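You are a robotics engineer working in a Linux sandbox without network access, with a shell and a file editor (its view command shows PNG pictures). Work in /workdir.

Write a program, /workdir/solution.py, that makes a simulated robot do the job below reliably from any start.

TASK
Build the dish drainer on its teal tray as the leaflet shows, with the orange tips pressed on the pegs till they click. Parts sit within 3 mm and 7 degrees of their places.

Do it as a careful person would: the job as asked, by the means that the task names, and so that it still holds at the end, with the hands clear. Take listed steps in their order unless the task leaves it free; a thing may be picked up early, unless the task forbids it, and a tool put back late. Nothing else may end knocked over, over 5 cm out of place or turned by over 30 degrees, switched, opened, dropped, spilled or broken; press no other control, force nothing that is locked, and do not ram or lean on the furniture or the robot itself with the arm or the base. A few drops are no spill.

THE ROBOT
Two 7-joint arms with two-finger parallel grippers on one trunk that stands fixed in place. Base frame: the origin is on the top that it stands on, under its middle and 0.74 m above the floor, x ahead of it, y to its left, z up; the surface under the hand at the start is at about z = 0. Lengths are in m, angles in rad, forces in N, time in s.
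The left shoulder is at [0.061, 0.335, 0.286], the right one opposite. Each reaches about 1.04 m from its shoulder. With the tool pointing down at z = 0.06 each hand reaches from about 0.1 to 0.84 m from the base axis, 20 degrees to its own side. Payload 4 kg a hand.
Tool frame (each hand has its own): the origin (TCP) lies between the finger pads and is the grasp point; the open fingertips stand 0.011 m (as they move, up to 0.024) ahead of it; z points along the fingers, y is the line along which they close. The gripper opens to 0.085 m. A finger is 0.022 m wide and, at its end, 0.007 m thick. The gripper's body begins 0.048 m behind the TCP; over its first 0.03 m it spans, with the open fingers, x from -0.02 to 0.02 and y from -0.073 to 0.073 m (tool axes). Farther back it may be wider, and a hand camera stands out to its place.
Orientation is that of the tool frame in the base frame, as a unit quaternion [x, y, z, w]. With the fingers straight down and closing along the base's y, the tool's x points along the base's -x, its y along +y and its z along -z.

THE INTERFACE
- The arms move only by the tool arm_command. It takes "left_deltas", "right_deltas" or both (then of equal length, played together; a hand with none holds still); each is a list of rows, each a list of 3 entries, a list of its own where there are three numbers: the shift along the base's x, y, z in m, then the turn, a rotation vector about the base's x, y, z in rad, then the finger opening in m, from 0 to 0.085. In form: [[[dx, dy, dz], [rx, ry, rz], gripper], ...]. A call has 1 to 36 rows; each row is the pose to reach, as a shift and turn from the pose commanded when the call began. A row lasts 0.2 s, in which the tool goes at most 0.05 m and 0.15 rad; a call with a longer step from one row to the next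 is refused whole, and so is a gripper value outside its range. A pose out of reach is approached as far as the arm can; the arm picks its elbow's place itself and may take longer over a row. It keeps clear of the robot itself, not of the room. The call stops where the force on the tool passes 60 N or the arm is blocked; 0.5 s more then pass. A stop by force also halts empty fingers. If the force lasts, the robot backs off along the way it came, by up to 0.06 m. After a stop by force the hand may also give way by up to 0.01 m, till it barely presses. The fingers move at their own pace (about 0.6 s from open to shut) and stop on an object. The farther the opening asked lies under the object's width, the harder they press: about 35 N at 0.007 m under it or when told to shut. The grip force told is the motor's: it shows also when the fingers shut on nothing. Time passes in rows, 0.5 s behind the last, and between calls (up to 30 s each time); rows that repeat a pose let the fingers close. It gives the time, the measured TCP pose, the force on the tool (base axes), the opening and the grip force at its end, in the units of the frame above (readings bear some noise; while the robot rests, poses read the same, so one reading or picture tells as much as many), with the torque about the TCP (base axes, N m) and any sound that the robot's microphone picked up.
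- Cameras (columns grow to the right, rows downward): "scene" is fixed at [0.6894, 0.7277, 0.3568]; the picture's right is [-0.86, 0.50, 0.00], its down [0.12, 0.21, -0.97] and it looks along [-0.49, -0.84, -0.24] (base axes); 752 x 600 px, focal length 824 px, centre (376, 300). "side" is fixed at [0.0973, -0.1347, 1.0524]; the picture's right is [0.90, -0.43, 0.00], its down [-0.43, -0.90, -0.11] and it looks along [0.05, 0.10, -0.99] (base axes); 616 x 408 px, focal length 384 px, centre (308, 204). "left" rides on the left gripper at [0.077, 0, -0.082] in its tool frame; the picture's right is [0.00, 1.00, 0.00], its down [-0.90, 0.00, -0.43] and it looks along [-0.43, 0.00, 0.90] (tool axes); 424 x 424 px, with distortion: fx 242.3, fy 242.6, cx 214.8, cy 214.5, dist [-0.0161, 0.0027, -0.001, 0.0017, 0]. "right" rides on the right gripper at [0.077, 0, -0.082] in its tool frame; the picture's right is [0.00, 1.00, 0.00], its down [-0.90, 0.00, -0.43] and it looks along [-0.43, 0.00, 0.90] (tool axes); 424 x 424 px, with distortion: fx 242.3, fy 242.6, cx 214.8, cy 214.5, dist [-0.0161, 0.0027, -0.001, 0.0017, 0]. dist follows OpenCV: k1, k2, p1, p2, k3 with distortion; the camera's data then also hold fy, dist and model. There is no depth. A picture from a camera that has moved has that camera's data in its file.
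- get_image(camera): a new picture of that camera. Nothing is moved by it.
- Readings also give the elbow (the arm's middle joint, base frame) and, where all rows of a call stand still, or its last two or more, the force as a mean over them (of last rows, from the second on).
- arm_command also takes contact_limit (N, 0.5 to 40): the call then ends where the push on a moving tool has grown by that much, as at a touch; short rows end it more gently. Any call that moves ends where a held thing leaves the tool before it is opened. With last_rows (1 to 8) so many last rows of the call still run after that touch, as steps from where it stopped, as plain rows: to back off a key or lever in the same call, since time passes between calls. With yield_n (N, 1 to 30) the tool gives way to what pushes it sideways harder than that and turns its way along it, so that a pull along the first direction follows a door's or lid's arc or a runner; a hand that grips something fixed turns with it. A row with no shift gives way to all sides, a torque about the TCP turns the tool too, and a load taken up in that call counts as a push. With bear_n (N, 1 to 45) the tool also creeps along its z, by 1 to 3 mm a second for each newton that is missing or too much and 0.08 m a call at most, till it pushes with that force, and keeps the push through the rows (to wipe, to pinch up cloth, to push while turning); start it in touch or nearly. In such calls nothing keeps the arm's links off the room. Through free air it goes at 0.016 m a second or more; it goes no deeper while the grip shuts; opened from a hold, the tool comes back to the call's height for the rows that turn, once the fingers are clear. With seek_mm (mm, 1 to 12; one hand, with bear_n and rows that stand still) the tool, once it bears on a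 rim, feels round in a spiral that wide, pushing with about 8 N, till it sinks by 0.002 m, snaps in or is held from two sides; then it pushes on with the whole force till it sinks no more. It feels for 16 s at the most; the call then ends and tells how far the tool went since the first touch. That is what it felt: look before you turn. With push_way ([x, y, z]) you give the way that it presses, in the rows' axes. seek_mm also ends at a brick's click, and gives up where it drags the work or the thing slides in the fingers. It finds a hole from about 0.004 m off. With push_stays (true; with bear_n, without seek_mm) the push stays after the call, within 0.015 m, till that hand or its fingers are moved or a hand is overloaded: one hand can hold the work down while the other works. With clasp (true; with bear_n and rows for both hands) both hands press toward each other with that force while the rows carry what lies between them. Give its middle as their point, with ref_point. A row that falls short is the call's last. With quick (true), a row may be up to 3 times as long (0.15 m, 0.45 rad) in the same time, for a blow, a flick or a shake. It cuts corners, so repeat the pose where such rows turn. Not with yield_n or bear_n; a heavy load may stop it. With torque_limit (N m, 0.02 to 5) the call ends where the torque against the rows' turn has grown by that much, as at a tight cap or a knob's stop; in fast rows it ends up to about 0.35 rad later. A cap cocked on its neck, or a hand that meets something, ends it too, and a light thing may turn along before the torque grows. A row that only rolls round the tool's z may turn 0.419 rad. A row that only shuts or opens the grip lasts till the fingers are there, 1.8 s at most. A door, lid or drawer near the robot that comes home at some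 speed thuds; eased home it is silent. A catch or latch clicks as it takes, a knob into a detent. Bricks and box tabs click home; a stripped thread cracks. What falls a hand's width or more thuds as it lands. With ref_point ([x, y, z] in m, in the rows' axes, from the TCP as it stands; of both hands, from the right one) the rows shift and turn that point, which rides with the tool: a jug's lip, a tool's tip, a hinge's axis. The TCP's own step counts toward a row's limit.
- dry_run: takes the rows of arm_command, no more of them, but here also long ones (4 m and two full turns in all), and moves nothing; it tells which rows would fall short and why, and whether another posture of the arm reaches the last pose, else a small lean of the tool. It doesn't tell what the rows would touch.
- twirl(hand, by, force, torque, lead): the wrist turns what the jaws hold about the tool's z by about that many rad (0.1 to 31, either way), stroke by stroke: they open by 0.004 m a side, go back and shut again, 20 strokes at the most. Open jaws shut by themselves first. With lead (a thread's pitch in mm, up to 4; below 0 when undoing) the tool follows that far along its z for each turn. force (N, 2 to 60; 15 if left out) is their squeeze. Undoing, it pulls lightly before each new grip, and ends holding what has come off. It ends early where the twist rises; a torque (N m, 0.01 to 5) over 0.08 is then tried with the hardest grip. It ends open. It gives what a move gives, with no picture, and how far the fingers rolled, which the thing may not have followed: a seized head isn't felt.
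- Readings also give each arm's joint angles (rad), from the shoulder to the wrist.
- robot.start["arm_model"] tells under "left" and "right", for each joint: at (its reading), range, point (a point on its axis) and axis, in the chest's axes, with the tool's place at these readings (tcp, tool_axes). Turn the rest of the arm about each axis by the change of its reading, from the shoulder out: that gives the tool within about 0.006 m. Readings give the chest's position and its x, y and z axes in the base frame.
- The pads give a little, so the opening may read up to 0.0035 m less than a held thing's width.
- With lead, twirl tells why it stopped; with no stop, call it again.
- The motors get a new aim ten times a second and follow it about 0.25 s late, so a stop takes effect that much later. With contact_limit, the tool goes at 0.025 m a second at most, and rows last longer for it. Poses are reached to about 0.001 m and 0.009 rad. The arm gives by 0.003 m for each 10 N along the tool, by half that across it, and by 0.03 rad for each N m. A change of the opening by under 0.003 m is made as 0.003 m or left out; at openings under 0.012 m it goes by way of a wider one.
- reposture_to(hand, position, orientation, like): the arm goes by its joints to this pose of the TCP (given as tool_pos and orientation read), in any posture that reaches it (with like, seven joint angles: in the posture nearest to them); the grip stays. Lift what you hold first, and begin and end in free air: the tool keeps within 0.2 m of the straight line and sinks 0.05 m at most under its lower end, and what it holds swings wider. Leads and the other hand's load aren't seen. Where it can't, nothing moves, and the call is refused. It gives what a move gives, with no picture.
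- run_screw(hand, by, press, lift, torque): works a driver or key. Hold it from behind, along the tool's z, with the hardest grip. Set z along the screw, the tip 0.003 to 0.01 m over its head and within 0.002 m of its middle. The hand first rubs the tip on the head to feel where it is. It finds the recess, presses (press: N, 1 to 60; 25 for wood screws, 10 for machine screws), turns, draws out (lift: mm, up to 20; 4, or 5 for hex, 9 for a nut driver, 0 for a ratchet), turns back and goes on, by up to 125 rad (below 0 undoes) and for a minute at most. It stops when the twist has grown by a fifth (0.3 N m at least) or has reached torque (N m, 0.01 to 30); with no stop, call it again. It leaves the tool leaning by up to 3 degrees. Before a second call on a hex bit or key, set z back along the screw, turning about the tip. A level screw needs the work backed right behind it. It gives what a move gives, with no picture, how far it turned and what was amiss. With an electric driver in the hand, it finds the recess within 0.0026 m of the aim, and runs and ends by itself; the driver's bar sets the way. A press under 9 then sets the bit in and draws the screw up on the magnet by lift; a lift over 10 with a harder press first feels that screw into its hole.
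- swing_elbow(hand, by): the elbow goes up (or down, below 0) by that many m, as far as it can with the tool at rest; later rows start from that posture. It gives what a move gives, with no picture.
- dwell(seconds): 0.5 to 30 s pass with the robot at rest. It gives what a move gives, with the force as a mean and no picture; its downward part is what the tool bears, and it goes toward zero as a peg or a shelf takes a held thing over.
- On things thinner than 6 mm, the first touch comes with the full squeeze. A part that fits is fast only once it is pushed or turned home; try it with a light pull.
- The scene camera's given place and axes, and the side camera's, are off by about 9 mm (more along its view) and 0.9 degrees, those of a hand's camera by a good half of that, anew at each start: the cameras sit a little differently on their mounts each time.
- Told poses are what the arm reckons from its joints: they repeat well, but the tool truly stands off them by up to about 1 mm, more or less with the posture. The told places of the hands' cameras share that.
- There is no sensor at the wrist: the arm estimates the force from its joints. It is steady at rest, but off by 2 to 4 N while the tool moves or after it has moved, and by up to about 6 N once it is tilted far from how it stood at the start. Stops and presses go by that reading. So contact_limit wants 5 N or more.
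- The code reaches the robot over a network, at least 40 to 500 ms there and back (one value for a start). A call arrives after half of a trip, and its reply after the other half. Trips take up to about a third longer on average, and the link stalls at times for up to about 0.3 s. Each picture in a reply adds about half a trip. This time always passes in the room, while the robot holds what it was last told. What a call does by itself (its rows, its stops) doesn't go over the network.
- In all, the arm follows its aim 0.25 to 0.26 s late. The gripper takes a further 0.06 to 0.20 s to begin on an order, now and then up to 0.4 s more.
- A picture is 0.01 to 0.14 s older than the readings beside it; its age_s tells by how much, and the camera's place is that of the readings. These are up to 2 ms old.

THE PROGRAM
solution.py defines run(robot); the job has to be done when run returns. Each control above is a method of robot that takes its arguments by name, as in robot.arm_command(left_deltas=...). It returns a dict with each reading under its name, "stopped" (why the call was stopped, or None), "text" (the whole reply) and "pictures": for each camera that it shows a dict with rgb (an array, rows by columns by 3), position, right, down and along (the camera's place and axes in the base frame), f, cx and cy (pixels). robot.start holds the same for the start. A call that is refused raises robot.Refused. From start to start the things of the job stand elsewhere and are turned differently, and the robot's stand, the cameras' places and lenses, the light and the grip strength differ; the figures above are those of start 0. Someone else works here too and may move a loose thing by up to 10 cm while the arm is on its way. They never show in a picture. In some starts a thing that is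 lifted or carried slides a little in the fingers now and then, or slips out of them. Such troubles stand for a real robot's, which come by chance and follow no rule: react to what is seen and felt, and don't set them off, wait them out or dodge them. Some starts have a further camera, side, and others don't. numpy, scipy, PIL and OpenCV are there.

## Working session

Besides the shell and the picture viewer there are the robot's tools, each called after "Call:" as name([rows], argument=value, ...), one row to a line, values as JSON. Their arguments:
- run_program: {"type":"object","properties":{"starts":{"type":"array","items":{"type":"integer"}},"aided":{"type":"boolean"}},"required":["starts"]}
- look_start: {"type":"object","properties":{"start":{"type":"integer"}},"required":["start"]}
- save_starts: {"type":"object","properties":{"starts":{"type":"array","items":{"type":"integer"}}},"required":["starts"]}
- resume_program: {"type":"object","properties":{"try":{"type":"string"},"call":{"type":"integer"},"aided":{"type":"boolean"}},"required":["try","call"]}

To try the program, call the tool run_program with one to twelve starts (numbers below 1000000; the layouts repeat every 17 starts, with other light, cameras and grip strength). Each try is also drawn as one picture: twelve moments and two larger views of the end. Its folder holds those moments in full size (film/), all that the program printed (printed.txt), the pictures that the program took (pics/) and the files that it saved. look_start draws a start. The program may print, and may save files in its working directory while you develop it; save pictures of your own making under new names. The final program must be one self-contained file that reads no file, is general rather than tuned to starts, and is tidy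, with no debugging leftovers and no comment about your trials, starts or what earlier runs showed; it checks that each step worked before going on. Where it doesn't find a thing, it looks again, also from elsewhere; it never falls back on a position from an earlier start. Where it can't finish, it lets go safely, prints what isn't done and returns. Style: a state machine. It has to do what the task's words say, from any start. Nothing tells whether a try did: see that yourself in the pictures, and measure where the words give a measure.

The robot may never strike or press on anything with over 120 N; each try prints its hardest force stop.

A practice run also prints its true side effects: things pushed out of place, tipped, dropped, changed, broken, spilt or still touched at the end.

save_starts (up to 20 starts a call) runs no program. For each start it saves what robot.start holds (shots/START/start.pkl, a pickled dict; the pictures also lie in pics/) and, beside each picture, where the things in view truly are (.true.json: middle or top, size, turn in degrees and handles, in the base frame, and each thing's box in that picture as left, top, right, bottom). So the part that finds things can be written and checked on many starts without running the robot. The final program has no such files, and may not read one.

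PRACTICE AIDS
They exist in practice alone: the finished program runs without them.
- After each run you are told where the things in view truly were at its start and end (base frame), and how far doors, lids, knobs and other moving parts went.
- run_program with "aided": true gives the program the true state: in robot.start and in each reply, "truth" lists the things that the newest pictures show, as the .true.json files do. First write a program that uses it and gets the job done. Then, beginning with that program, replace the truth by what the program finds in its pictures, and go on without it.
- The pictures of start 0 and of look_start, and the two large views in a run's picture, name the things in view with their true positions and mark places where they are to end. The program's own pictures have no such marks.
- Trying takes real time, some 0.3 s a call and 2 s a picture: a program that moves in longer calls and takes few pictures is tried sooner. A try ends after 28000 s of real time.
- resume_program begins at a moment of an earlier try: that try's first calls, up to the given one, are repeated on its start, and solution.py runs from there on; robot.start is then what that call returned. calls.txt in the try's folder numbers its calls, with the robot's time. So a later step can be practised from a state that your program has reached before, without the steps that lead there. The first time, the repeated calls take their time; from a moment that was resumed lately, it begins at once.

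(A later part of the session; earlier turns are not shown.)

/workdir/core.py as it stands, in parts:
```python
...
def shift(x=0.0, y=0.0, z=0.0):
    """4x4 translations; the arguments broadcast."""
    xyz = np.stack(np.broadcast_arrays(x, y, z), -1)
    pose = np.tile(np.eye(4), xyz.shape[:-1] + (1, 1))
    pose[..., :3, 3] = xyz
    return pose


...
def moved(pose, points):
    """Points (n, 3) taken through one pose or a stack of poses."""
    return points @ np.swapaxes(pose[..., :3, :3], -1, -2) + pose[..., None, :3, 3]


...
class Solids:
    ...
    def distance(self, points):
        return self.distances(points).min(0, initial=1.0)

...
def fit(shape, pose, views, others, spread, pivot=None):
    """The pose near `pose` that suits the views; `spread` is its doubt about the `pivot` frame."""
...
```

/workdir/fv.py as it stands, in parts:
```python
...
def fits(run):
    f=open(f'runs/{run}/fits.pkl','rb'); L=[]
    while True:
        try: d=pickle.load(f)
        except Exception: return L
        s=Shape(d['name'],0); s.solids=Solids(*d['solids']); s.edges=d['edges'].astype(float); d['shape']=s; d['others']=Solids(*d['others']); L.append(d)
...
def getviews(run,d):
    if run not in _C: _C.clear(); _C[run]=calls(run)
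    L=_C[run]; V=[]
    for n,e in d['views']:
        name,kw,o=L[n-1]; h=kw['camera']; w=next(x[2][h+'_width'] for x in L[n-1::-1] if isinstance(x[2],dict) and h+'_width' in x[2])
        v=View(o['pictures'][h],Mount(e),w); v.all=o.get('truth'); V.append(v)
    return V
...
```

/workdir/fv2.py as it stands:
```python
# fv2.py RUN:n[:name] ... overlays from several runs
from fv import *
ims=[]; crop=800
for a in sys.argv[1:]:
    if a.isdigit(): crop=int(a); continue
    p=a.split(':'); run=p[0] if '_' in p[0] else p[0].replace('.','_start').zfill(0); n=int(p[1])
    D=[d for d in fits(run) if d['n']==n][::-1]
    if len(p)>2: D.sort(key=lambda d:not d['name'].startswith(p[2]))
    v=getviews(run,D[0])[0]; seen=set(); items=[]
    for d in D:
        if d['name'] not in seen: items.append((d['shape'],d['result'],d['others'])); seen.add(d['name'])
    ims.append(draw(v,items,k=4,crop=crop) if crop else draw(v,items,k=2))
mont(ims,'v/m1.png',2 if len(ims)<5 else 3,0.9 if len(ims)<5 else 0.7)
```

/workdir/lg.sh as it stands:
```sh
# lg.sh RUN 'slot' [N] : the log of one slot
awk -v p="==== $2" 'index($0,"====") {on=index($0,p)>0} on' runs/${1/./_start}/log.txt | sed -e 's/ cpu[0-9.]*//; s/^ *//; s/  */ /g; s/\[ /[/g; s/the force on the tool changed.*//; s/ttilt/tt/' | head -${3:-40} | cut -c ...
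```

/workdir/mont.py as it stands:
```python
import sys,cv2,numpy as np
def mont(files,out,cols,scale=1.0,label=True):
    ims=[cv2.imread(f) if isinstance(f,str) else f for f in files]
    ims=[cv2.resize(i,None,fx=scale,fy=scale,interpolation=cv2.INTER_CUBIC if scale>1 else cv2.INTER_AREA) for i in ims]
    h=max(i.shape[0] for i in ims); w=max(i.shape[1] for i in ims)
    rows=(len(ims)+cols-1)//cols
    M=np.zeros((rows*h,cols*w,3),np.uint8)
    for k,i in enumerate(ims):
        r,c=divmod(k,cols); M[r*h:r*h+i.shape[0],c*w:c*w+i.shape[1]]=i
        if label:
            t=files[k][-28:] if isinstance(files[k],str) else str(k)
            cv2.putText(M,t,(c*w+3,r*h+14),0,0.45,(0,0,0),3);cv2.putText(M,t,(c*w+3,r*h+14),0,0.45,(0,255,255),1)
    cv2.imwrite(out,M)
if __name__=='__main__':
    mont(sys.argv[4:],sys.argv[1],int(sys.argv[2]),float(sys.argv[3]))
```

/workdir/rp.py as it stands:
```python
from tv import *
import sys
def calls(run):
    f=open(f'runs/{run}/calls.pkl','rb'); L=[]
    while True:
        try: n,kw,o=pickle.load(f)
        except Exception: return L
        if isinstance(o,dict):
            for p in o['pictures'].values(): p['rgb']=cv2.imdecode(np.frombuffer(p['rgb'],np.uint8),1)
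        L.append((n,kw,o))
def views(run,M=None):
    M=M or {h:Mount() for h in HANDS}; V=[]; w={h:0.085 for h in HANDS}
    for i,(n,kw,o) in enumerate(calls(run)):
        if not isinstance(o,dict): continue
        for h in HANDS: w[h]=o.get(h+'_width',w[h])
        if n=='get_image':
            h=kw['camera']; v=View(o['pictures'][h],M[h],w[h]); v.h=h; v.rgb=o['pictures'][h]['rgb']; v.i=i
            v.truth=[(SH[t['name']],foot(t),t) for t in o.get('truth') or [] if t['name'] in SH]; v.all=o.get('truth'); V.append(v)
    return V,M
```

Call:
run_program(starts=[0,2,3,4], aided=true)

```text
start 0: the program ran to its end; ended at 564 s after 299 calls; force stops 0; side effects: none; picture: runs/014_start0/film.png
truly, at the start (base frame, m): drainer tray middle [0.325, 0.011, 0.017], turned -82.0 degrees; plate hoop middle [0.233, 0.318, 0.053], turned -78.0 degrees; plate hoop middle [0.241, 0.279, 0.053], turned -78.0 degrees; plate hoop middle [0.249, 0.24, 0.053], turned -78.0 degrees; plate hoop middle [0.258, 0.201, 0.053], turned -78.0 degrees; cup peg middle [0.205, -0.311, 0.061], turned -100.0 degrees; cup peg middle [0.248, -0.319, 0.061], turned -100.0 degrees; cup peg middle [0.291, -0.327, 0.061], turned -100.0 degrees; cutlery cup middle [0.463, -0.346, 0.039], turned -152.0 degrees; cup divider middle [0.337, -0.335, 0.055], turned -100.0 degrees; peg tip middle [0.417, -0.22, 0.009], turned -153.0 degrees; peg tip middle [0.264, -0.17, 0.009], turned 68.0 degrees; peg tip middle [0.132, -0.019, 0.009], turned -49.0 degrees; dish drainer leaflet middle [0.606, 0.016, 0.133], turned -89.0 degrees; peg block middle [0.272, -0.323, 0.014], turned -100.0 degrees; hoop block middle [0.245, 0.26, 0.013], turned -78.0 degrees
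truly, at the end (base frame, m): drainer tray middle [0.325, 0.011, 0.017], turned -82.0 degrees; plate hoop middle [0.323, 0.023, 0.059], turned -83.0 degrees; plate hoop middle [0.319, 0.055, 0.059], turned -82.0 degrees; plate hoop middle [0.315, 0.087, 0.059], turned -82.0 degrees; plate hoop middle [0.31, 0.118, 0.059], turned -83.0 degrees; cup peg middle [0.287, -0.031, 0.067], turned 39.0 degrees; cup peg middle [0.295, -0.09, 0.067], turned -85.0 degrees; cup peg middle [0.371, -0.019, 0.067], turned -175.0 degrees; cutlery cup middle [0.362, -0.08, 0.053], turned -82.0 degrees; cup divider middle [0.362, -0.08, 0.065], turned -83.0 degrees; peg tip middle [0.371, -0.019, 0.116], turned -136.0 degrees; peg tip middle [0.287, -0.031, 0.116], turned 87.0 degrees; peg tip middle [0.295, -0.09, 0.116], turned -76.0 degrees; tile shard middle [0.265, -0.569, 0.007], turned -37.0 degrees; tile shard middle [0.27, -0.471, 0.007], turned -94.0 degrees; tile shard middle [0.356, -0.569, 0.007], turned -94.0 degrees
The dish drainer is built.
t564

start 2: the program ran to its end; ended at 1011 s after 520 calls; force stops 0; side effects: none; picture: runs/014_start2/film.png
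truly, at the start (base frame, m): drainer tray middle [0.234, 0.091, 0.017], turned -111.0 degrees; plate hoop middle [0.28, 0.423, 0.053], turned -61.0 degrees; plate hoop middle [0.299, 0.388, 0.053], turned -61.0 degrees; plate hoop middle [0.318, 0.353, 0.053], turned -61.0 degrees; plate hoop middle [0.338, 0.318, 0.053], turned -61.0 degrees; cup peg middle [0.167, -0.215, 0.061], turned -95.0 degrees; cup peg middle [0.211, -0.218, 0.061], turned -95.0 degrees; cup peg middle [0.255, -0.222, 0.061], turned -95.0 degrees; cutlery cup middle [0.243, -0.116, 0.039], turned -92.0 degrees; cup divider middle [0.301, -0.226, 0.055], turned -95.0 degrees; peg tip middle [0.197, 0.3, 0.009], turned 83.0 degrees; peg tip middle [0.376, -0.161, 0.009], turned -100.0 degrees; peg tip middle [0.435, 0.217, 0.009], turned 28.0 degrees; dish drainer leaflet middle [0.568, 0.118, 0.133], turned -88.0 degrees; peg block middle [0.235, -0.22, 0.014], turned -95.0 degrees; hoop block middle [0.309, 0.371, 0.013], turned -61.0 degrees
truly, at the end (base frame, m): drainer tray middle [0.234, 0.092, 0.017], turned -111.0 degrees; plate hoop middle [0.238, 0.103, 0.059], turned -111.0 degrees; plate hoop middle [0.25, 0.133, 0.059], turned -111.0 degrees; plate hoop middle [0.273, 0.193, 0.059], turned -111.0 degrees; plate hoop middle [0.261, 0.163, 0.059], turned -111.0 degrees; cup peg middle [0.182, 0.073, 0.067], turned -68.0 degrees; cup peg middle [0.16, 0.017, 0.067], turned -146.0 degrees; cup peg middle [0.26, 0.043, 0.067], turned -19.0 degrees; cutlery cup middle [0.224, -0.007, 0.053], turned -111.0 degrees; cup divider middle [0.224, -0.007, 0.065], turned -111.0 degrees; peg tip middle [0.182, 0.073, 0.116], turned 117.0 degrees; peg tip middle [0.26, 0.043, 0.116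], turned -55.0 degrees; peg tip middle [0.16, 0.017, 0.116], turned -26.0 degrees; trivet frame middle [0.28, -0.64, 0.01], turned -90.0 degrees; tile shard middle [0.215, -0.469, 0.007], turned -37.0 degrees; soap pump middle [0.325, 0.805, 0.079], turned -90.0 degrees
The dish drainer is built.
t1011 [divider] carry!, carry!, carry!, carry!, set down, watch, [peg 2] watch, slid, slid, press!, watch, slid, slid, press!, watch, slid, press!, watch, slid, press!, set down, press!, watch, [peg 3] carry!, carry!, carry!, carry!, set down

start 3: the program crashed; ended at 411 s after 172 calls; force stops 0; side effects: none; picture: runs/014_start3/film.png
truly, at the start (base frame, m): drainer tray middle [0.323, -0.004, 0.017], turned -88.0 degrees; plate hoop middle [0.33, 0.331, 0.053], turned -60.0 degrees; plate hoop middle [0.35, 0.296, 0.053], turned -60.0 degrees; plate hoop middle [0.37, 0.262, 0.053], turned -60.0 degrees; plate hoop middle [0.39, 0.227, 0.053], turned -60.0 degrees; cup peg middle [0.18, -0.328, 0.061], turned -92.0 degrees; cup peg middle [0.224, -0.33, 0.061], turned -92.0 degrees; cup peg middle [0.268, -0.331, 0.061], turned -92.0 degrees; cutlery cup middle [0.166, -0.002, 0.039], turned -147.0 degrees; cup divider middle [0.314, -0.333, 0.055], turned -92.0 degrees; peg tip middle [0.435, -0.207, 0.009], turned -11.0 degrees; peg tip middle [0.429, 0.073, 0.009], turned -36.0 degrees; peg tip middle [0.157, -0.092, 0.009], turned 49.0 degrees; tile shard middle [0.455, -0.473, 0.007], turned -38.0 degrees; tile shard middle [0.447, -0.566, 0.007], turned -100.0 degrees; dish drainer leaflet middle [0.575, -0.016, 0.133], turned -90.0 degrees
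truly, at the end (base frame, m): drainer tray middle [0.323, -0.004, 0.017], turned -88.0 degrees; plate hoop middle [0.323, 0.008, 0.059], turned -88.0 degrees; plate hoop middle [0.322, 0.04, 0.059], turned -88.0 degrees; plate hoop middle [0.321, 0.072, 0.059], turned -88.0 degrees; plate hoop middle [0.32, 0.104, 0.059], turned -88.0 degrees; cup peg middle [0.179, -0.328, 0.061], turned -92.0 degrees; cup peg middle [0.223, -0.33, 0.061], turned -92.0 degrees; cup peg middle [0.267, -0.331, 0.061], turned -92.0 degrees; cutlery cup middle [0.352, -0.099, 0.053], turned -88.0 degrees; cup divider middle [0.352, -0.099, 0.065], turned -88.0 degrees; peg tip middle [0.435, -0.207, 0.009], turned -11.0 degrees; peg tip middle [0.429, 0.073, 0.009], turned -36.0 degrees; peg tip middle [0.157, -0.092, 0.009], turned 49.0 degrees; peg block middle [0.247, -0.331, 0.014], turned -92.0 degrees; tile shard middle [0.27, -0.471, 0.007], turned -94.0 degrees; tile shard middle [0.357, -0.473, 0.007], turned -120.0 degrees
t411 [peg 1] approach>lost peg, find!
Traceback (most recent call last):
  File "solution.py", line 1942, in run
    try: _J[0].run()
         ~~~~~~~~~^^
  File "solution.py", line 1372, in run
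    state = getattr(self, state.name.lower())()
  File "solution.py", line 1920, in g
    try: s = f(self)
             ~^^^^^^
  File "solution.py", line 1769, in find
    if in_place or table.rediscover(body, views, seats):
                   ~~~~~~~~~~~~~~~~^^^^^^^^^^^^^^^^^^^^
  File "solution.py", line 1891, in rediscover
    _all.clear(); ok = _redis(self, body, views, seats)
                       ~~~~~~^^^^^^^^^^^^^^^^^^^^^^^^^^
  File "solution.py", line 1329, in rediscover
    for pose in (*hunt(shape, body.pose[:3, 3], views, self.known(body), others), *seats)]
                  ~~~~^^^^^^^^^^^^^^^^^^^^^^^^^^^^^^^^^^^^^^^^^^^^^^^^^^^^^^^^^^
  File "solution.py", line 1198, in hunt
    fields = [cv2.copyMakeBorder(strange_edges(view, shape, bodies, others)[1:-1, 1:-1], 1, 1, 1, 1, cv2.BORDER_CONSTANT)
                                 ~~~~~~~~~~~~~^^^^^^^^^^^^^^^^^^^^^^^^^^^^^
  File "solution.py", line 1157, in strange_edges
    for x, y in view.project(body.pose, trace(view, body.shape, body.pose, others).points):
                                        ~~~~~^^^^^^^^^^^^^^^^^^^^^^^^^^^^^^^^^^^^^
  File "solution.py", line 558, in trace
    from_hand = view.hand.distance(moved(pose, rows[::8, :3] + rows[::8, 9:10] * out[::8])).min()
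ValueError: zero-size array to reduction operation minimum which has no identity

start 4: the program crashed; ended at 694 s after 369 calls; force stops 0; side effects: none; picture: runs/014_start4/film.png
truly, at the start (base frame, m): drainer tray middle [0.285, -0.026, 0.017], turned 81.0 degrees; plate hoop middle [0.365, 0.373, 0.053], turned -127.0 degrees; plate hoop middle [0.341, 0.341, 0.053], turned -127.0 degrees; plate hoop middle [0.317, 0.309, 0.053], turned -127.0 degrees; plate hoop middle [0.293, 0.277, 0.053], turned -127.0 degrees; cup peg middle [0.231, -0.297, 0.061], turned -90.0 degrees; cup peg middle [0.275, -0.297, 0.061], turned -90.0 degrees; cup peg middle [0.319, -0.297, 0.061], turned -90.0 degrees; cutlery cup middle [0.137, 0.125, 0.039], turned 26.0 degrees; cup divider middle [0.366, -0.297, 0.055], turned -90.0 degrees; peg tip middle [0.145, 0.205, 0.009], turned 141.0 degrees; peg tip middle [0.155, -0.202, 0.009], turned -54.0 degrees; peg tip middle [0.4, -0.216, 0.009], turned 43.0 degrees; tile shard middle [0.405, -0.423, 0.007], turned -38.0 degrees; dish drainer leaflet middle [0.547, -0.023, 0.133], turned -85.0 degrees; tile shard middle [0.397, -0.516, 0.007], turned -100.0 degrees
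truly, at the end (base frame, m): drainer tray middle [0.285, -0.026, 0.017], turned 81.0 degrees; plate hoop middle [0.27, -0.133, 0.059], turned 82.0 degrees; plate hoop middle [0.274, -0.102, 0.059], turned 81.0 degrees; plate hoop middle [0.279, -0.07, 0.059], turned -99.0 degrees; plate hoop middle [0.283, -0.038, 0.059], turned -99.0 degrees; cup peg middle [0.332, 0.003, 0.067], turned -99.0 degrees; cup peg middle [0.341, 0.062, 0.067], turned -102.0 degrees; cup peg middle [0.249, 0.015, 0.067], turned -8.0 degrees; cutlery cup middle [0.275, 0.073, 0.053], turned 81.0 degrees; cup divider middle [0.275, 0.072, 0.065], turned -99.0 degrees; peg tip middle [0.145, 0.205, 0.009], turned 141.0 degrees; peg tip middle [0.341, 0.062, 0.116], turned 55.0 degrees; peg tip middle [0.249, 0.015, 0.116], turned 79.0 degrees; hoop block middle [0.329, 0.325, 0.013], turned -127.0 degrees; tile shard middle [0.215, -0.519, 0.007], turned -37.0 degrees; tile shard middle [0.307, -0.519, 0.007], turned -94.0 degrees
t694 [peg 2] press!, carry!, carry!, carry!, set down, [tip 3] grasp>lost tip, find!
Traceback (most recent call last):
  File "solution.py", line 1942, in run
    try: _J[0].run()
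         ~~~~~~~~~^^
  File "solution.py", line 1372, in run
    state = getattr(self, state.name.lower())()
  File "solution.py", line 1920, in g
    try: s = f(self)
             ~^^^^^^
  File "solution.py", line 1769, in find
    if in_place or table.rediscover(body, views, seats):
                   ~~~~~~~~~~~~~~~~^^^^^^^^^^^^^^^^^^^^
  File "solution.py", line 1891, in rediscover
    _all.clear(); ok = _redis(self, body, views, seats)
                       ~~~~~~^^^^^^^^^^^^^^^^^^^^^^^^^^
  File "solution.py", line 1329, in rediscover
    for pose in (*hunt(shape, body.pose[:3, 3], views, self.known(body), others), *seats)]
                  ~~~~^^^^^^^^^^^^^^^^^^^^^^^^^^^^^^^^^^^^^^^^^^^^^^^^^^^^^^^^^^
  File "solution.py", line 1198, in hunt
    fields = [cv2.copyMakeBorder(strange_edges(view, shape, bodies, others)[1:-1, 1:-1], 1, 1, 1, 1, cv2.BORDER_CONSTANT)
                                 ~~~~~~~~~~~~~^^^^^^^^^^^^^^^^^^^^^^^^^^^^^
  File "solution.py", line 1157, in strange_edges
    for x, y in view.project(body.pose, trace(view, body.shape, body.pose, others).points):
                                        ~~~~~^^^^^^^^^^^^^^^^^^^^^^^^^^^^^^^^^^^^^
  File "solution.py", line 558, in trace
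    from_hand = view.hand.distance(moved(pose, rows[::8, :3] + rows[::8, 9:10] * out[::8])).min()
ValueError: zero-size array to reduction operation minimum which has no identity
```

```bash
cd /workdir; bash lg.sh 014.2 "divider" 40 170; echo; bash lg.sh 014.2 "peg 2" 70 170
```

```text
choose -> APPROACH #137 t318 ==== divider right lean 8 w12 cost 1.1 at [300. -225. 9.] tilt 0.2
#144 peg stand ok v1 q0.54 s409 d[0. -0.9 -0.5] r0.5 tilt 0.3 err [-1.1 -1. 0.1] tt 0
#144 divider ok v1 q0.75 s68 d[-0.3 0.2 -1.4] r1.3 tilt 1.2 err [-1.4 -1.4 -2. ] tt 0
approach -> GRASP #144 t342 
#147 divider ok v1 q0.72 s81 d[0.6 0.2 -0.3] r1.7 tilt 2.3 err [-1. -2.2 -2.3] tt 0
grasp -> CARRY #149 t350 
#151 tray ok v1 q0.81 s154 d[-1.6 1.3 0.6] r0.4 tilt 0.0 err [-1.5 1. -1.1] tt 0
#151 cup ok v1 q0.77 s98 d[0.4 0.2 -0.2] r0.4 tilt 0.5 err [-0.8 1.4 0.5] tt 0
#151 held divider v1 q0.63 ev 54/62 doubt d[-0.5 1.4 -0.8] r0.6 tilt 0.3 err [-1.3 -1.2 0.9] tt 2
carry RAISED Blocked() line travel 1410
recover -> CARRY #153 t357 
#157 tray ok v1 q0.82 s153 d[-0. 0.2 0. ] r0.1 tilt 0.0 err [-1.5 1.3 -1.1] tt 0
#157 cup ok v1 q0.79 s97 d[0. 0.1 0. ] r0.1 tilt 0.5 err [-0.9 1.7 0.4] tt 0
#157 held divider v1 q0.64 ev 56/64 doubt d[-0.7 1.5 -1.2] r0.6 tilt 0.4 err [-1.3 -0.5 0.2] tt 2
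carry RAISED Blocked() line travel 1410
recover -> CARRY #159 t366 
#163 tray ok v1 q0.82 s153 d[-0.2 -0.3 -0.1] r0.0 tilt 0.0 err [-1.7 1. -1.2] tt 0
#163 cup ok v1 q0.78 s97 d[0. -0.1 0.2] r0.2 tilt 0.4 err [-1. 1.5 0.6] tt 0
#163 held divider v1 q0.63 ev 54/64 doubt d[-0.3 1.4 -0.8] r0.5 tilt 0.3 err [-1.4 -0.8 0.7] tt 2
carry RAISED Blocked() line travel 1410
recover -> CARRY #165 t374 
#169 tray ok v1 q0.82 s153 d[0.2 0. 0.2] r0.0 tilt 0.0 err [-1.5 1. -0.9] tt 0
#169 cup ok v1 q0.77 s98 d[0. 0. -0.3] r0.2 tilt 0.5 err [-0.9 1.4 0.6] tt 0
#169 held divider v1 q0.64 ev 56/65 doubt d[-0.6 1.1 -0.9] r0.5 tilt 0.8 err [-1.6 -1.2 0.3] tt 2
carry RAISED Blocked() line travel 1410
recover -> CARRY #171 t383 
carry -> SET_DOWN #171 t383 
#176 play [7] off [-0.5 0.8 5.5] F[-0.3, 1.5, 3.0] w12.0 
set_down -> CHOOSE #178 t399 
choose -> APPROACH #178 t399 ==== divider right lean 0 w12 cost 0.3 at [360. -40. 0.] tilt 0.0
#180 divider ok v1 q0.59 s89 d[-1.5 0.2 -0.4] r1.0 tilt 0.8 err [-1. -1.2 -0.8] tt 1
approach -> GRASP #180 t401 
#183 divider ok v1 q0.62 s103 d[-0.8 0.1 -0.3] r0.9 tilt 1.6 err [-1.6 -1.8 -1.1] tt 1
grasp -> CARRY #185 t410 
#187 tray ok v1 q0.81 s163 d[0.2 -0. 0. ] r0.0 tilt 0.1 err [-1.4 1. -0.9] tt 0
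#187 cup ok v1 q0.78 s93 d[-0.1 -0.1 0.1] r0.1 tilt 0.4 err [-0.8 1.3 0.8] tt 0
#187 held divider v1 q0.63 ev 47/51 d[0.5 0.8 -0.6] r0.7 tilt 0.9 err [-1.5 -1.9 -1.1] tt 1
carry -> ALIGN #187 t412 
#189 tray ok v1 q0.82 s168 d[0.2 -0.2 -0.1] r0.1 tilt 0.1 err [-1.2 0.8 -1.1] tt 0
#189 cup ok v1 q0.79 s99 d[0.1 0.1 -0.4] r0.3 tilt 0.5 err [-0.5 1.2 0.3] tt 0

choose -> APPROACH #226 t482 ==== peg 2 right lean 23 w12 cost 0.9 at [209. -218. 9.] tilt 0.1
#228 peg stand ok v1 q0.59 s208 d[0.4 0.1 0.3] r0.1 tilt 0.1 err [-0.7 0. 0.9] tt 0
#228 peg ok v1 q0.53 s80 d[0. -0.1 -0.1] r0.4 tilt 0.6 err [-1. 0.2 -0.2] tt 0
approach -> GRASP #228 t489 
#231 peg ok v1 q0.62 s87 d[-0.2 0.5 -2.4] r1.3 tilt 1.4 err [-2. -0.1 -2.7] tt 0
grasp -> CARRY #233 t498 
#235 tray ok v1 q0.67 s117 d[2.1 1.3 0.9] r0.2 tilt 0.1 err [0. 1. -0.3] tt 0
#235 held peg v1 q0.43 ev 28/28 d[-2.4 0.5 -0.3] r1.0 tilt 1.2 err [-4.5 1. -2.3] tt 1
watch True
#238 tray ok v2 q0.72 s212 d[-0.2 0.2 -0.8] r0.1 tilt 0.1 err [-0.2 1.2 -1.1] tt 0
#238 held peg v2 q0.42 ev 33/33 d[-1.8 0.3 1.1] r0.8 tilt 1.0 err [-4.1 0.7 -0.8] tt 1
carry -> ALIGN #238 t506 
#241 tray ok v2 q0.64 s162 d[0. 1. 0.9] r0.2 tilt 0.2 err [-0.1 2.2 -0.2] tt 0
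#241 held peg v2 q0.42 ev 29/29 d[2.4 -0.7 -1.1] r1.3 tilt 1.7 err [-2.4 0.5 -2.5] tt 0
#244 tray ok v2 q0.67 s137 d[-0.2 0. -0. ] r0.3 tilt 0.2 err [-0.3 2.3 -0.2] tt 0
#244 held peg v2 q0.48 ev 31/38 SLID d[0.8 0.1 1.5] r1.4 tilt 1.1 err [-2.7 1. -1. ] tt 2
#247 tray ok v2 q0.63 s136 d[-0. 0.1 0.1] r0.1 tilt 0.2 err [-0.3 2.4 -0.1] tt 0
#247 held peg v2 q0.49 ev 32/38 SLID d[0.3 0. 0.2] r0.1 tilt 0.2 err [-2.4 0.4 0. ] tt 3
align -> INSERT #247 t517 misfit [-0.2 0. 23.5] lean 0.1 w12.0
#248 play [7] off [0. 0. 22.4] F[-1.2, -0.9, 0.4] w12.0 
#249 play [7] off [-0.5 -0.3 22. ] F[-0.5, -0.8, 0.7] w12.0 
#250 play [7] off [0.2 -0.7 4.8] F[0.2, 0.0, 2.7] w12.0 
insert -> PRESS #250 t527 left -0.2
#252 tray ok v2 q0.60 s127 d[-0. 0. 0.] r0.1 tilt 0.2 err [-0.3 2.4 -0.1] tt 0
#252 peg NO v2 q0.40 s81 d[0.8 0.5 0.1] r0.4 tilt 0.7 err [-1.9 0.7 -0.6] tt 3
press RAISED Blocked() line press 1738
left -0.2
recover -> CARRY #254 t532 
#258 tray ok v1 q0.75 s97 d[0.1 -1.2 -0.3] r0.6 tilt 0.1 err [-0.2 1.2 -0.4] tt 0
#258 held peg v1 q0.45 ev 31/30 d[-4.1 0.7 -1.9] r2.9 tilt 2.7 err [-3.8 1.2 -2.1] tt 3
watch True
#261 tray ok v2 q0.75 s187 d[-0.1 0.7 -0.6] r0.2 tilt 0.2 err [-0.3 1.9 -1. ] tt 0
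#261 held peg v2 q0.41 ev 33/34 d[-3. 0.5 -1.1] r3.2 tilt 3.1 err [-2.3 0.9 -1.2] tt 3
carry -> ALIGN #261 t543 
#264 tray ok v2 q0.70 s159 d[0.2 1.1 0.8] r0.2 tilt 0.1 err [-0.1 3. -0.1] tt 0
#264 held peg v2 q0.45 ev 35/36 d[2.2 -0.9 -0.5] r2.5 tilt 2.3 err [-2.5 0.9 -1.9] tt 0
#267 tray ok v2 q0.65 s134 d[0. 0.3 0.2] r0.2 tilt 0.2 err [-0. 3.4 0. ] tt 0
#267 held peg v2 q0.48 ev 34/40 SLID d[1.2 0.2 1.8] r1.1 tilt 1.4 err [-2.1 0.6 -0.3] tt 2
#270 tray ok v2 q0.67 s132 d[-0.1 -0. 0. ] r0.1 tilt 0.2 err [-0.1 3.3 0.1] tt 0
#270 held peg v2 q0.46 ev 37/37 d[-0.5 -0.5 -0.4] r0.5 tilt 1.0 err [-2.3 1. -0.8] tt 4
#273 tray ok v2 q0.65 s132 d[0.1 -0.1 -0.2] r0.1 tilt 0.2 err [-0. 3.2 -0.1] tt 0
#273 held peg v2 q0.45 ev 33/35 SLID d[0.5 0.5 0.3] r0.3 tilt 0.5 err [-2.3 0.1 -0.5] tt 3
align -> INSERT #273 t557 misfit [-0.9 0.6 24. ] lean 0.3 w12.0
#274 play [7] off [-0.4 -1.1 21.9] F[-0.1, -0.6, 1.0] w12.0 
#275 play [7] off [-0.6 0.1 23. ] F[-0.2, -1.9, 1.7] w12.0 
#276 play [7] off [0.9 -0.3 22.7] F[-1.0, -1.5, 1.9] w12.0 
#277 play [7] off [0.4 0.9 24.5] F[-1.1, -1.0, 1.1] w12.0 
#278 play [7] off [-0.4 -0.8 4.5] F[-1.3, -1.1, 3.6] w12.0 
insert -> PRESS #278 t571 left -0.5
#280 tray ok v2 q0.65 s123 d[0.1 0.3 0.2] r0.1 tilt 0.1 err [0.1 3.5 0.1] tt 0
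#280 peg NO v2 q0.40 s85 d[1.1 1.4 0.2] r1.2 tilt 1.6 err [-1.9 1.4 -0.5] tt 2
press RAISED Blocked() line press 1738
left -0.7
recover -> CARRY #282 t576 
#286 tray ok v1 q0.76 s98 d[-0.2 -2.2 -0.3] r0.3 tilt 0.1 err [-0.1 1.3 -0.2] tt 0
#286 held peg v1 q0.44 ev 30/32 doubt d[-3.7 1. -1.6] r2.4 tilt 2.6 err [-4.3 1.4 -1.9] tt 3
watch True
#289 tray ok v2 q0.75 s191 d[-0. 0.2 -0.7] r0.1 tilt 0.2 err [-0.2 1.5 -0.8] tt 0
#289 held peg v2 q0.43 ev 37/37 d[-3.4 0.9 -1.4] r2.6 tilt 2.9 err [-3.9 1.2 -1.6] tt 3
carry -> ALIGN #289 t588 
#292 tray ok v2 q0.60 s161 d[0.1 1. 0.9] r0.3 tilt 0.2 err [-0.1 2.5 0.1] tt 0
#292 held peg v2 q0.43 ev 31/31 d[2.3 -0.7 0.1] r1.9 tilt 1.7 err [-3. 0.3 -1.9] tt 0
#295 tray ok v2 q0.66 s139 d[-0.2 -0.2 -0.3] r0.2 tilt 0.2 err [-0.3 2.3 -0.3] tt 0
#295 held peg v2 q0.45 ev 31/35 d[0.6 -0.4 -0.3] r0.1 tilt 0.4 err [-2.5 0.3 -2.1] tt 1
#298 tray ok v2 q0.63 s139 d[0. 0.3 0.2] r0.1 tilt 0.2 err [-0.2 2.6 -0. ] tt 0
#298 held peg v2 q0.47 ev 31/37 SLID d[0.5 0.1 1.7] r1.1 tilt 1.1 err [-2.2 0.6 -0.4] tt 2
align -> INSERT #298 t598 misfit [0.1 0.5 26.1] lean 1.1 w12.0
#299 play [7] off [-0.2 -0.9 22.2] F[0.3, 0.4, 1.4] w12.0 
#300 play [7] off [-0.4 0.4 23.5] F[-1.6, -0.3, 2.1] w12.0 
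#301 play [7] off [0.8 -0.5 21.5] F[-0.7, -0.1, 1.8] w12.0 
```

```bash
cd /workdir; bash lg.sh 014.4 "peg 2" 45 170; echo; bash lg.sh 014.4 "tip 3" 10 170; echo;  bash lg.sh 014.3 "peg 1" 10 170
```

```text
choose -> APPROACH #217 t439 ==== peg 2 right lean 16 w12 cost 0.8 at [275. -297. 9.] tilt 0.1
#219 peg stand ok v1 q0.66 s218 d[0.4 -0.7 0.1] r0.2 tilt 0.2 err [-0.1 -1. 1. ] tt 0
#219 peg ok v1 q0.62 s78 d[-0.1 0.6 -1.4] r0.9 tilt 0.9 err [-1.1 -0.3 -1.5] tt 0
approach -> GRASP #219 t446 
#222 peg ok v1 q0.60 s90 d[0.2 -0.4 0.5] r0.3 tilt 0.8 err [-0.8 -0.6 -1. ] tt 0
grasp -> CARRY #224 t453 
#226 tray ok v1 q0.72 s165 d[-2.4 -0.4 -0.7] r0.4 tilt 0.4 err [-1. -2.2 -1.6] tt 0
#226 held peg v1 q0.49 ev 38/32 d[-1.5 -0.4 0.8] r0.4 tilt 0.4 err [-1.9 -1.9 -0.6] tt 1
carry -> ALIGN #226 t457 
#228 tray ok v1 q0.68 s150 d[-1.4 0.7 -0.2] r0.3 tilt 0.3 err [-2.4 -1.5 -1.7] tt 0
#228 held peg v1 q0.60 ev 57/54 d[-0.1 0.2 -0. ] r0.4 tilt 0.7 err [-1.1 -1.4 -0.1] tt 1
#230 tray ok v1 q0.66 s141 d[0.1 0.1 0.5] r0.1 tilt 0.2 err [-2.2 -1.5 -1.2] tt 0
#230 held peg v1 q0.57 ev 51/45 d[0.2 -0.2 0.3] r0.2 tilt 0.4 err [-1.2 -1.3 -0.2] tt 1
align -> INSERT #230 t464 misfit [0.1 -0.2 23.4] lean 0.4 w11.6
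#231 play [7] off [0.4 -0.1 6.2] F[-0.3, -1.3, 1.3] w11.6 
insert -> PRESS #231 t467 left 1.2
#232 tray ok v1 q0.66 s124 d[-0.4 0.1 0. ] r0.2 tilt 0.2 err [-2.6 -1.4 -1.2] tt 0
#232 peg NO v1 q0.47 s92 d[-0.6 0.1 -1. ] r0.4 tilt 0.3 err [-2.3 -1.4 -1.3] tt 1
press RAISED Blocked() line press 1738
left 1.1
recover -> CARRY #233 t470 
#235 tray ok v1 q0.70 s166 d[1.6 -0.6 -0.2] r0.4 tilt 0.4 err [-1. -1.9 -1.4] tt 0
#235 held peg v1 q0.53 ev 45/43 d[-0.3 0.2 -0.1] r0.2 tilt 0.2 err [-1.2 -1. -0.4] tt 1
carry RAISED Blocked() line travel 1410
recover -> CARRY #237 t474 
#241 tray ok v1 q0.70 s168 d[0. -0.3 0.2] r0.1 tilt 0.4 err [-1. -2.2 -1.3] tt 0
#241 held peg v1 q0.51 ev 41/34 d[-0.2 -0.1 -0.1] r0.3 tilt 0.5 err [-1.7 -1.3 -0.6] tt 1
carry RAISED Blocked() line travel 1410
recover -> CARRY #243 t481 
#247 tray ok v1 q0.70 s168 d[-0. -0. -0.] r0.0 tilt 0.4 err [-1. -2.2 -1.3] tt 0
#247 held peg v1 q0.51 ev 42/36 d[-0.3 -0.1 -0.1] r0.3 tilt 0.6 err [-1.7 -1.3 -0.6] tt 1
carry RAISED Blocked() line travel 1410
recover -> CARRY #249 t488 
carry -> SET_DOWN #249 t488 
#254 play [7] off [-0.1 0.3 3.4] F[-0.1, -0.6, 1.6] w11.6 
set_down -> CHOOSE #256 t503 
choose -> APPROACH #256 t503 ==== peg 2 right lean 0 w12 cost 0.2 at [140. 60. 0.] tilt 0.0
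#258 peg ok v1 q0.55 s78 d[1.4 -0.5 -0. ] r0.3 tilt 0.3 err [0.2 -1.6 -1. ] tt 0
approach -> GRASP #258 t508 
#261 peg ok v1 q0.62 s104 d[-0.5 -0.1 0.4] r0.1 tilt 0.3 err [-0.3 -1.8 -0.7] tt 0
grasp -> CARRY #263 t516 
#265 tray ok v1 q0.69 s156 d[0.4 0.7 0. ] r0.2 tilt 0.3 err [-0.7 -1.5 -1.3] tt 0
#265 held peg v1 q0.51 ev 41/55 d[0. -0.2 0.3] r0.1 tilt 0.0 err [-0.5 -1.8 0.1] tt 0
carry -> ALIGN #265 t519 
#267 tray ok v1 q0.74 s142 d[-1. 0.3 -0.5] r0.3 tilt 0.2 err [-1.6 -1.2 -1.8] tt 0

choose -> APPROACH #356 t664 ==== tip 3 left lean 30 w19 cost 1.6 at [147. 205. 2.] tilt 0.0
#358 tip ok v1 q0.56 s52 d[-1.3 -3.1 -0.7] r0.1 tilt 0.1 err [0.9 -2.7 0.7] tt 0
approach -> GRASP #358 t669 
#361 tip NO v1 q0.34 s51 d[-0.8 1.1 -1.5] r0.2 tilt 0.3 err [0.1 -1.6 -0.8] tt 0
grasp -> FIND #361 t676 
find RAISED ValueError('zero-size array to reduction operation minimum which has no identity') line _amin 47

choose -> APPROACH #162 t381 ==== peg 1 right lean 16 w12 cost 0.8 at [267. -332. 8.] tilt 0.1
#164 peg stand ok v1 q0.52 s286 d[-0.5 1.3 0.4] r0.6 tilt 0.2 err [-0.1 0.7 0.4] tt 0
#164 peg NO v1 q0.40 s77 d[-0.3 0.1 -0.6] r0.3 tilt 0.4 err [-0.8 0.4 -1. ] tt 0
approach -> FIND #164 t390 
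#173 peg stand ok v4 q0.53 s1034 d[0.4 -0.2 -0.5] r0.2 tilt 0.1 err [0.3 0.5 -0.1] tt 0
#173 peg NO v4 q0.48 s224 d[0.2 0.6 0.4] r0.4 tilt 0.2 err [0.4 0.6 -0.6] tt 0
find RAISED ValueError('zero-size array to reduction operation minimum which has no identity') line _amin 47
```

```bash
cd /workdir; cat fv3.py tv.py; python fv2.py 014.3:164:peg 014.2:252:peg 014.4:232:peg 014.4:361:tip; ls -la v/m1.png
```

```text
# fv3.py RUN:n:name:k ... k-th fit of that name at that call; raw beside overlay
from fv import *
ims=[]; crop=600; K=4
for a in sys.argv[1:]:
    if a.isdigit(): crop=int(a); continue
    p=a.split(':'); run=p[0].replace('.','_start'); n=int(p[1])
    D=[d for d in fits(run) if d['n']==n and d['name'].startswith(p[2])]
    d=D[int(p[3]) if len(p)>3 else 0]; v=getviews(run,d)[0]
    ims.append(draw(v,[(d['shape'],d['result'],d['others'])],k=K,crop=crop))
mont(ims,'v/m1.png',3 if len(ims)!=4 else 2,min(1,1500/3/crop))
from core import *
import pickle,glob,time
from mont import mont
np.set_printoptions(suppress=True,precision=2,linewidth=200)
SH={'drainer tray':TRAY,'plate hoop':HOOP,'cup peg':PEG,'cutlery cup':CUP,'cup divider':DIVIDER,'peg tip':TIP,'dish drainer leaflet':LEAFLET,'hoop block':HOOP_STAND,'peg block':PEG_STAND}
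def foot(t): return shift(t['centre'][0],t['centre'][1],t['foot_top_z'][0])@turn('z',t['yaw']*DEG)
def loadv(f,mounts):
    d=pickle.load(open(f,'rb')); p=d['pic']
    h=min(HANDS,key=lambda h:np.linalg.norm(d['T'][h][:3,3]-p['position']))
    v=View(p,mounts[h],d['o'][h+'_width']); v.h=h; v.truth=[(SH[t['name']],foot(t),t) for t in d['truth'] or [] if t['name'] in SH]; v.name=f
    return v
def others(v,me): return sum((s.solids.at(p).grown(MM) for s,p,t in v.truth if t is not me),Solids())
def draw(v,items,k=3,crop=None,reach=2):
    im=cv2.resize(np.clip(v.sharp*130,0,255).astype(np.uint8)[...,::-1],None,fx=k,fy=k,interpolation=cv2.INTER_CUBIC).copy()
    allp=[]
    for shape,pose,oth in items:
        t=trace(v,shape,pose,oth)
        if not len(t.points): continue
        px=v.project(pose,t.points); q,c=measure(t,pose,reach); allp.append(px)
        for a,b,w in zip(px,q,c):
            A=tuple(np.round(((a+0.5)*k-0.5)*16).astype(int)); B=tuple(np.round(((b+0.5)*k-0.5)*16).astype(int))
            if w>0.3: cv2.line(im,A,B,(0,0,255),1,cv2.LINE_AA,4)
            cv2.circle(im,A,16,(0,255,0) if w>0.3 else (255,0,255),-1,cv2.LINE_AA,4)
    if crop and allp:
        c=(allp[0].min(0)+allp[0].max(0))/2*k; x,y=np.clip(c-crop/2,0,424*k-crop).astype(int); im=im[y:y+crop,x:x+crop]
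    return im
def show(d): return np.r_[d[:3]/MM,d[3:6]/DEG,d[6:]*100]
-rw-r--r-- 1 agent agent 1793083 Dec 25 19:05 v/m1.png
```

View /workdir/v/m1.png

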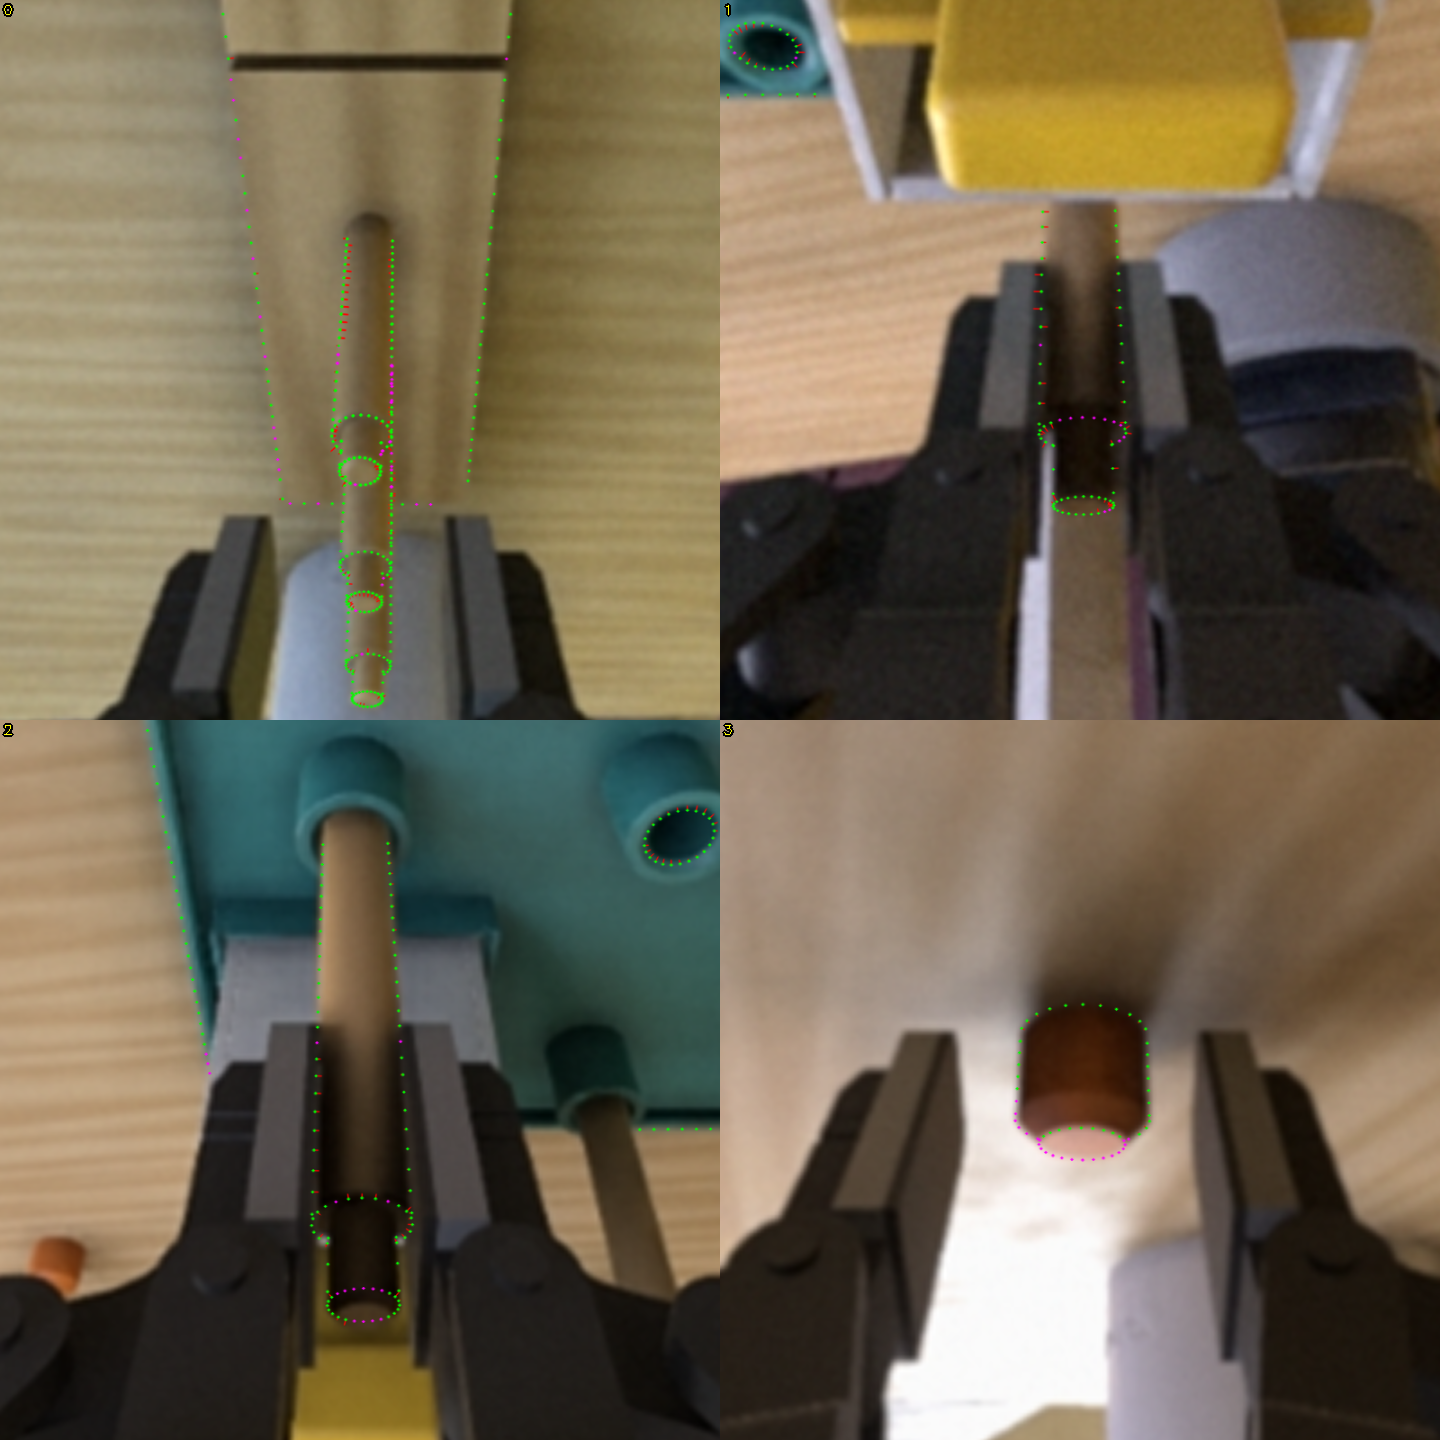

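```bash
cd /workdir; cat > t18.py <<'E'
# quality of fits where the part is, and where it is not
from fv import *
import collections
rng=np.random.default_rng(0); Q=collections.defaultdict(list)
for run in sys.argv[1:]:
    run=run.replace('.','_start'); F=fits(run)
    for d in F:
        if d['pivot'] is not None and d['name'] not in('tip','cup'): 
            Q[d['name'],'held'].append(d['q']); continue
        V=getviews(run,d); held=V[0].hand.distance(moved(d['pose'],d['shape'].edges[:,:3])).min()<0.003
        Q[d['name'],'held' if held else 'there'].append(d['q'])
        if held or rng.random()<(0.8 if d['name']=='tray' else 0.3): continue
        a=rng.uniform(0,6.28); S=shift(*(rng.uniform(0.02,0.05)*np.array([np.cos(a),np.sin(a)])))
        f=fit(d['shape'],S@d['pose'],V,d['others'],d['spread'],None if d['pivot'] is None else S@d['pivot'])
        Q[d['name'],'absent'].append(f.quality)
for k in sorted(Q): print(k,len(Q[k]),np.percentile(Q[k],[0,5,25,50,75,95,100]))
E
time python t18.py 014.0 014.2 014.3 014.4; for r in 0 2 3 4; do awk '/====/{s=$0; sub(/.*==== /,"",s); split(s,a," lean"); n=0} /play \[7\]/{n++} /insert ->|insert RAISED/{printf "%s:%d  ", a[1], n; n=0}' runs/014_start$r/log.txt; echo; done
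```

```text
('cup', 'absent') 25 [0.13 0.14 0.18 0.22 0.27 0.34 0.43]
('cup', 'held') 38 [0.55 0.56 0.6  0.67 0.72 0.75 0.75]
('cup', 'there') 32 [0.47 0.59 0.75 0.78 0.81 0.85 0.86]
('divider', 'absent') 7 [0.03 0.03 0.03 0.13 0.16 0.18 0.18]
('divider', 'held') 42 [0.53 0.58 0.6  0.64 0.7  0.75 0.76]
('divider', 'there') 14 [0.54 0.55 0.65 0.72 0.75 0.79 0.8 ]
('hoop', 'absent') 53 [0.01 0.05 0.17 0.22 0.27 0.35 0.42]
('hoop', 'held') 106 [0.63 0.64 0.68 0.71 0.73 0.74 0.75]
('hoop', 'there') 72 [0.64 0.67 0.71 0.77 0.82 0.84 0.86]
('hoop stand', 'absent') 12 [0.08 0.1  0.11 0.15 0.2  0.24 0.27]
('hoop stand', 'there') 16 [0.57 0.6  0.65 0.7  0.71 0.74 0.75]
('peg', 'absent') 51 [0.   0.01 0.1  0.2  0.25 0.43 0.48]
('peg', 'held') 157 [0.39 0.42 0.46 0.52 0.6  0.66 0.68]
('peg', 'there') 67 [0.4  0.53 0.6  0.67 0.74 0.78 0.79]
('peg stand', 'absent') 14 [0.11 0.12 0.15 0.17 0.25 0.42 0.46]
('peg stand', 'there') 15 [0.49 0.51 0.55 0.63 0.66 0.71 0.71]
('tip', 'absent') 22 [0.   0.01 0.01 0.02 0.03 0.17 0.31]
('tip', 'held') 72 [0.5  0.54 0.61 0.64 0.69 0.73 0.74]
('tip', 'there') 32 [0.34 0.46 0.58 0.63 0.65 0.71 0.76]
('tray', 'absent') 59 [0.   0.02 0.05 0.1  0.35 0.54 0.79]
('tray', 'there') 300 [0.57 0.64 0.73 0.78 0.82 0.86 0.89]
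hoop 1 left :1  hoop 2 left :1  hoop 3 left :1  hoop 4 left :1  cutlery cup right :1  divider right :1  peg 1 right :1  peg 2 right :1  peg 3 right :1  tip 1 right :1  tip 2 right :1  tip 3 right :1  
hoop 1 left :1  hoop 2 left :1  hoop 3 left :1  hoop 4 left :1  cutlery cup left :1  divider right :1  peg 1 right :1  peg 2 right :3  peg 2 right :5  peg 2 right :5  peg 2 right :3  peg 2 right :1  peg 2 right :6  peg 3 right :3  tip 1 right :1  tip 2 left :1  tip 3 left :1  
hoop 1 left :1  hoop 2 left :1  hoop 3 left :1  hoop 4 left :1  cutlery cup left :1  divider right :1  
hoop 1 left :1  hoop 2 left :1  hoop 3 left :1  hoop 4 left :1  cutlery cup left :1  divider right :1  peg 1 right :1  peg 2 right :1  peg 2 right :1  peg 3 right :1  tip 1 right :1  tip 2 right :1  
real	0m48.924s
user	0m49.865s
sys	0m0.652s
```

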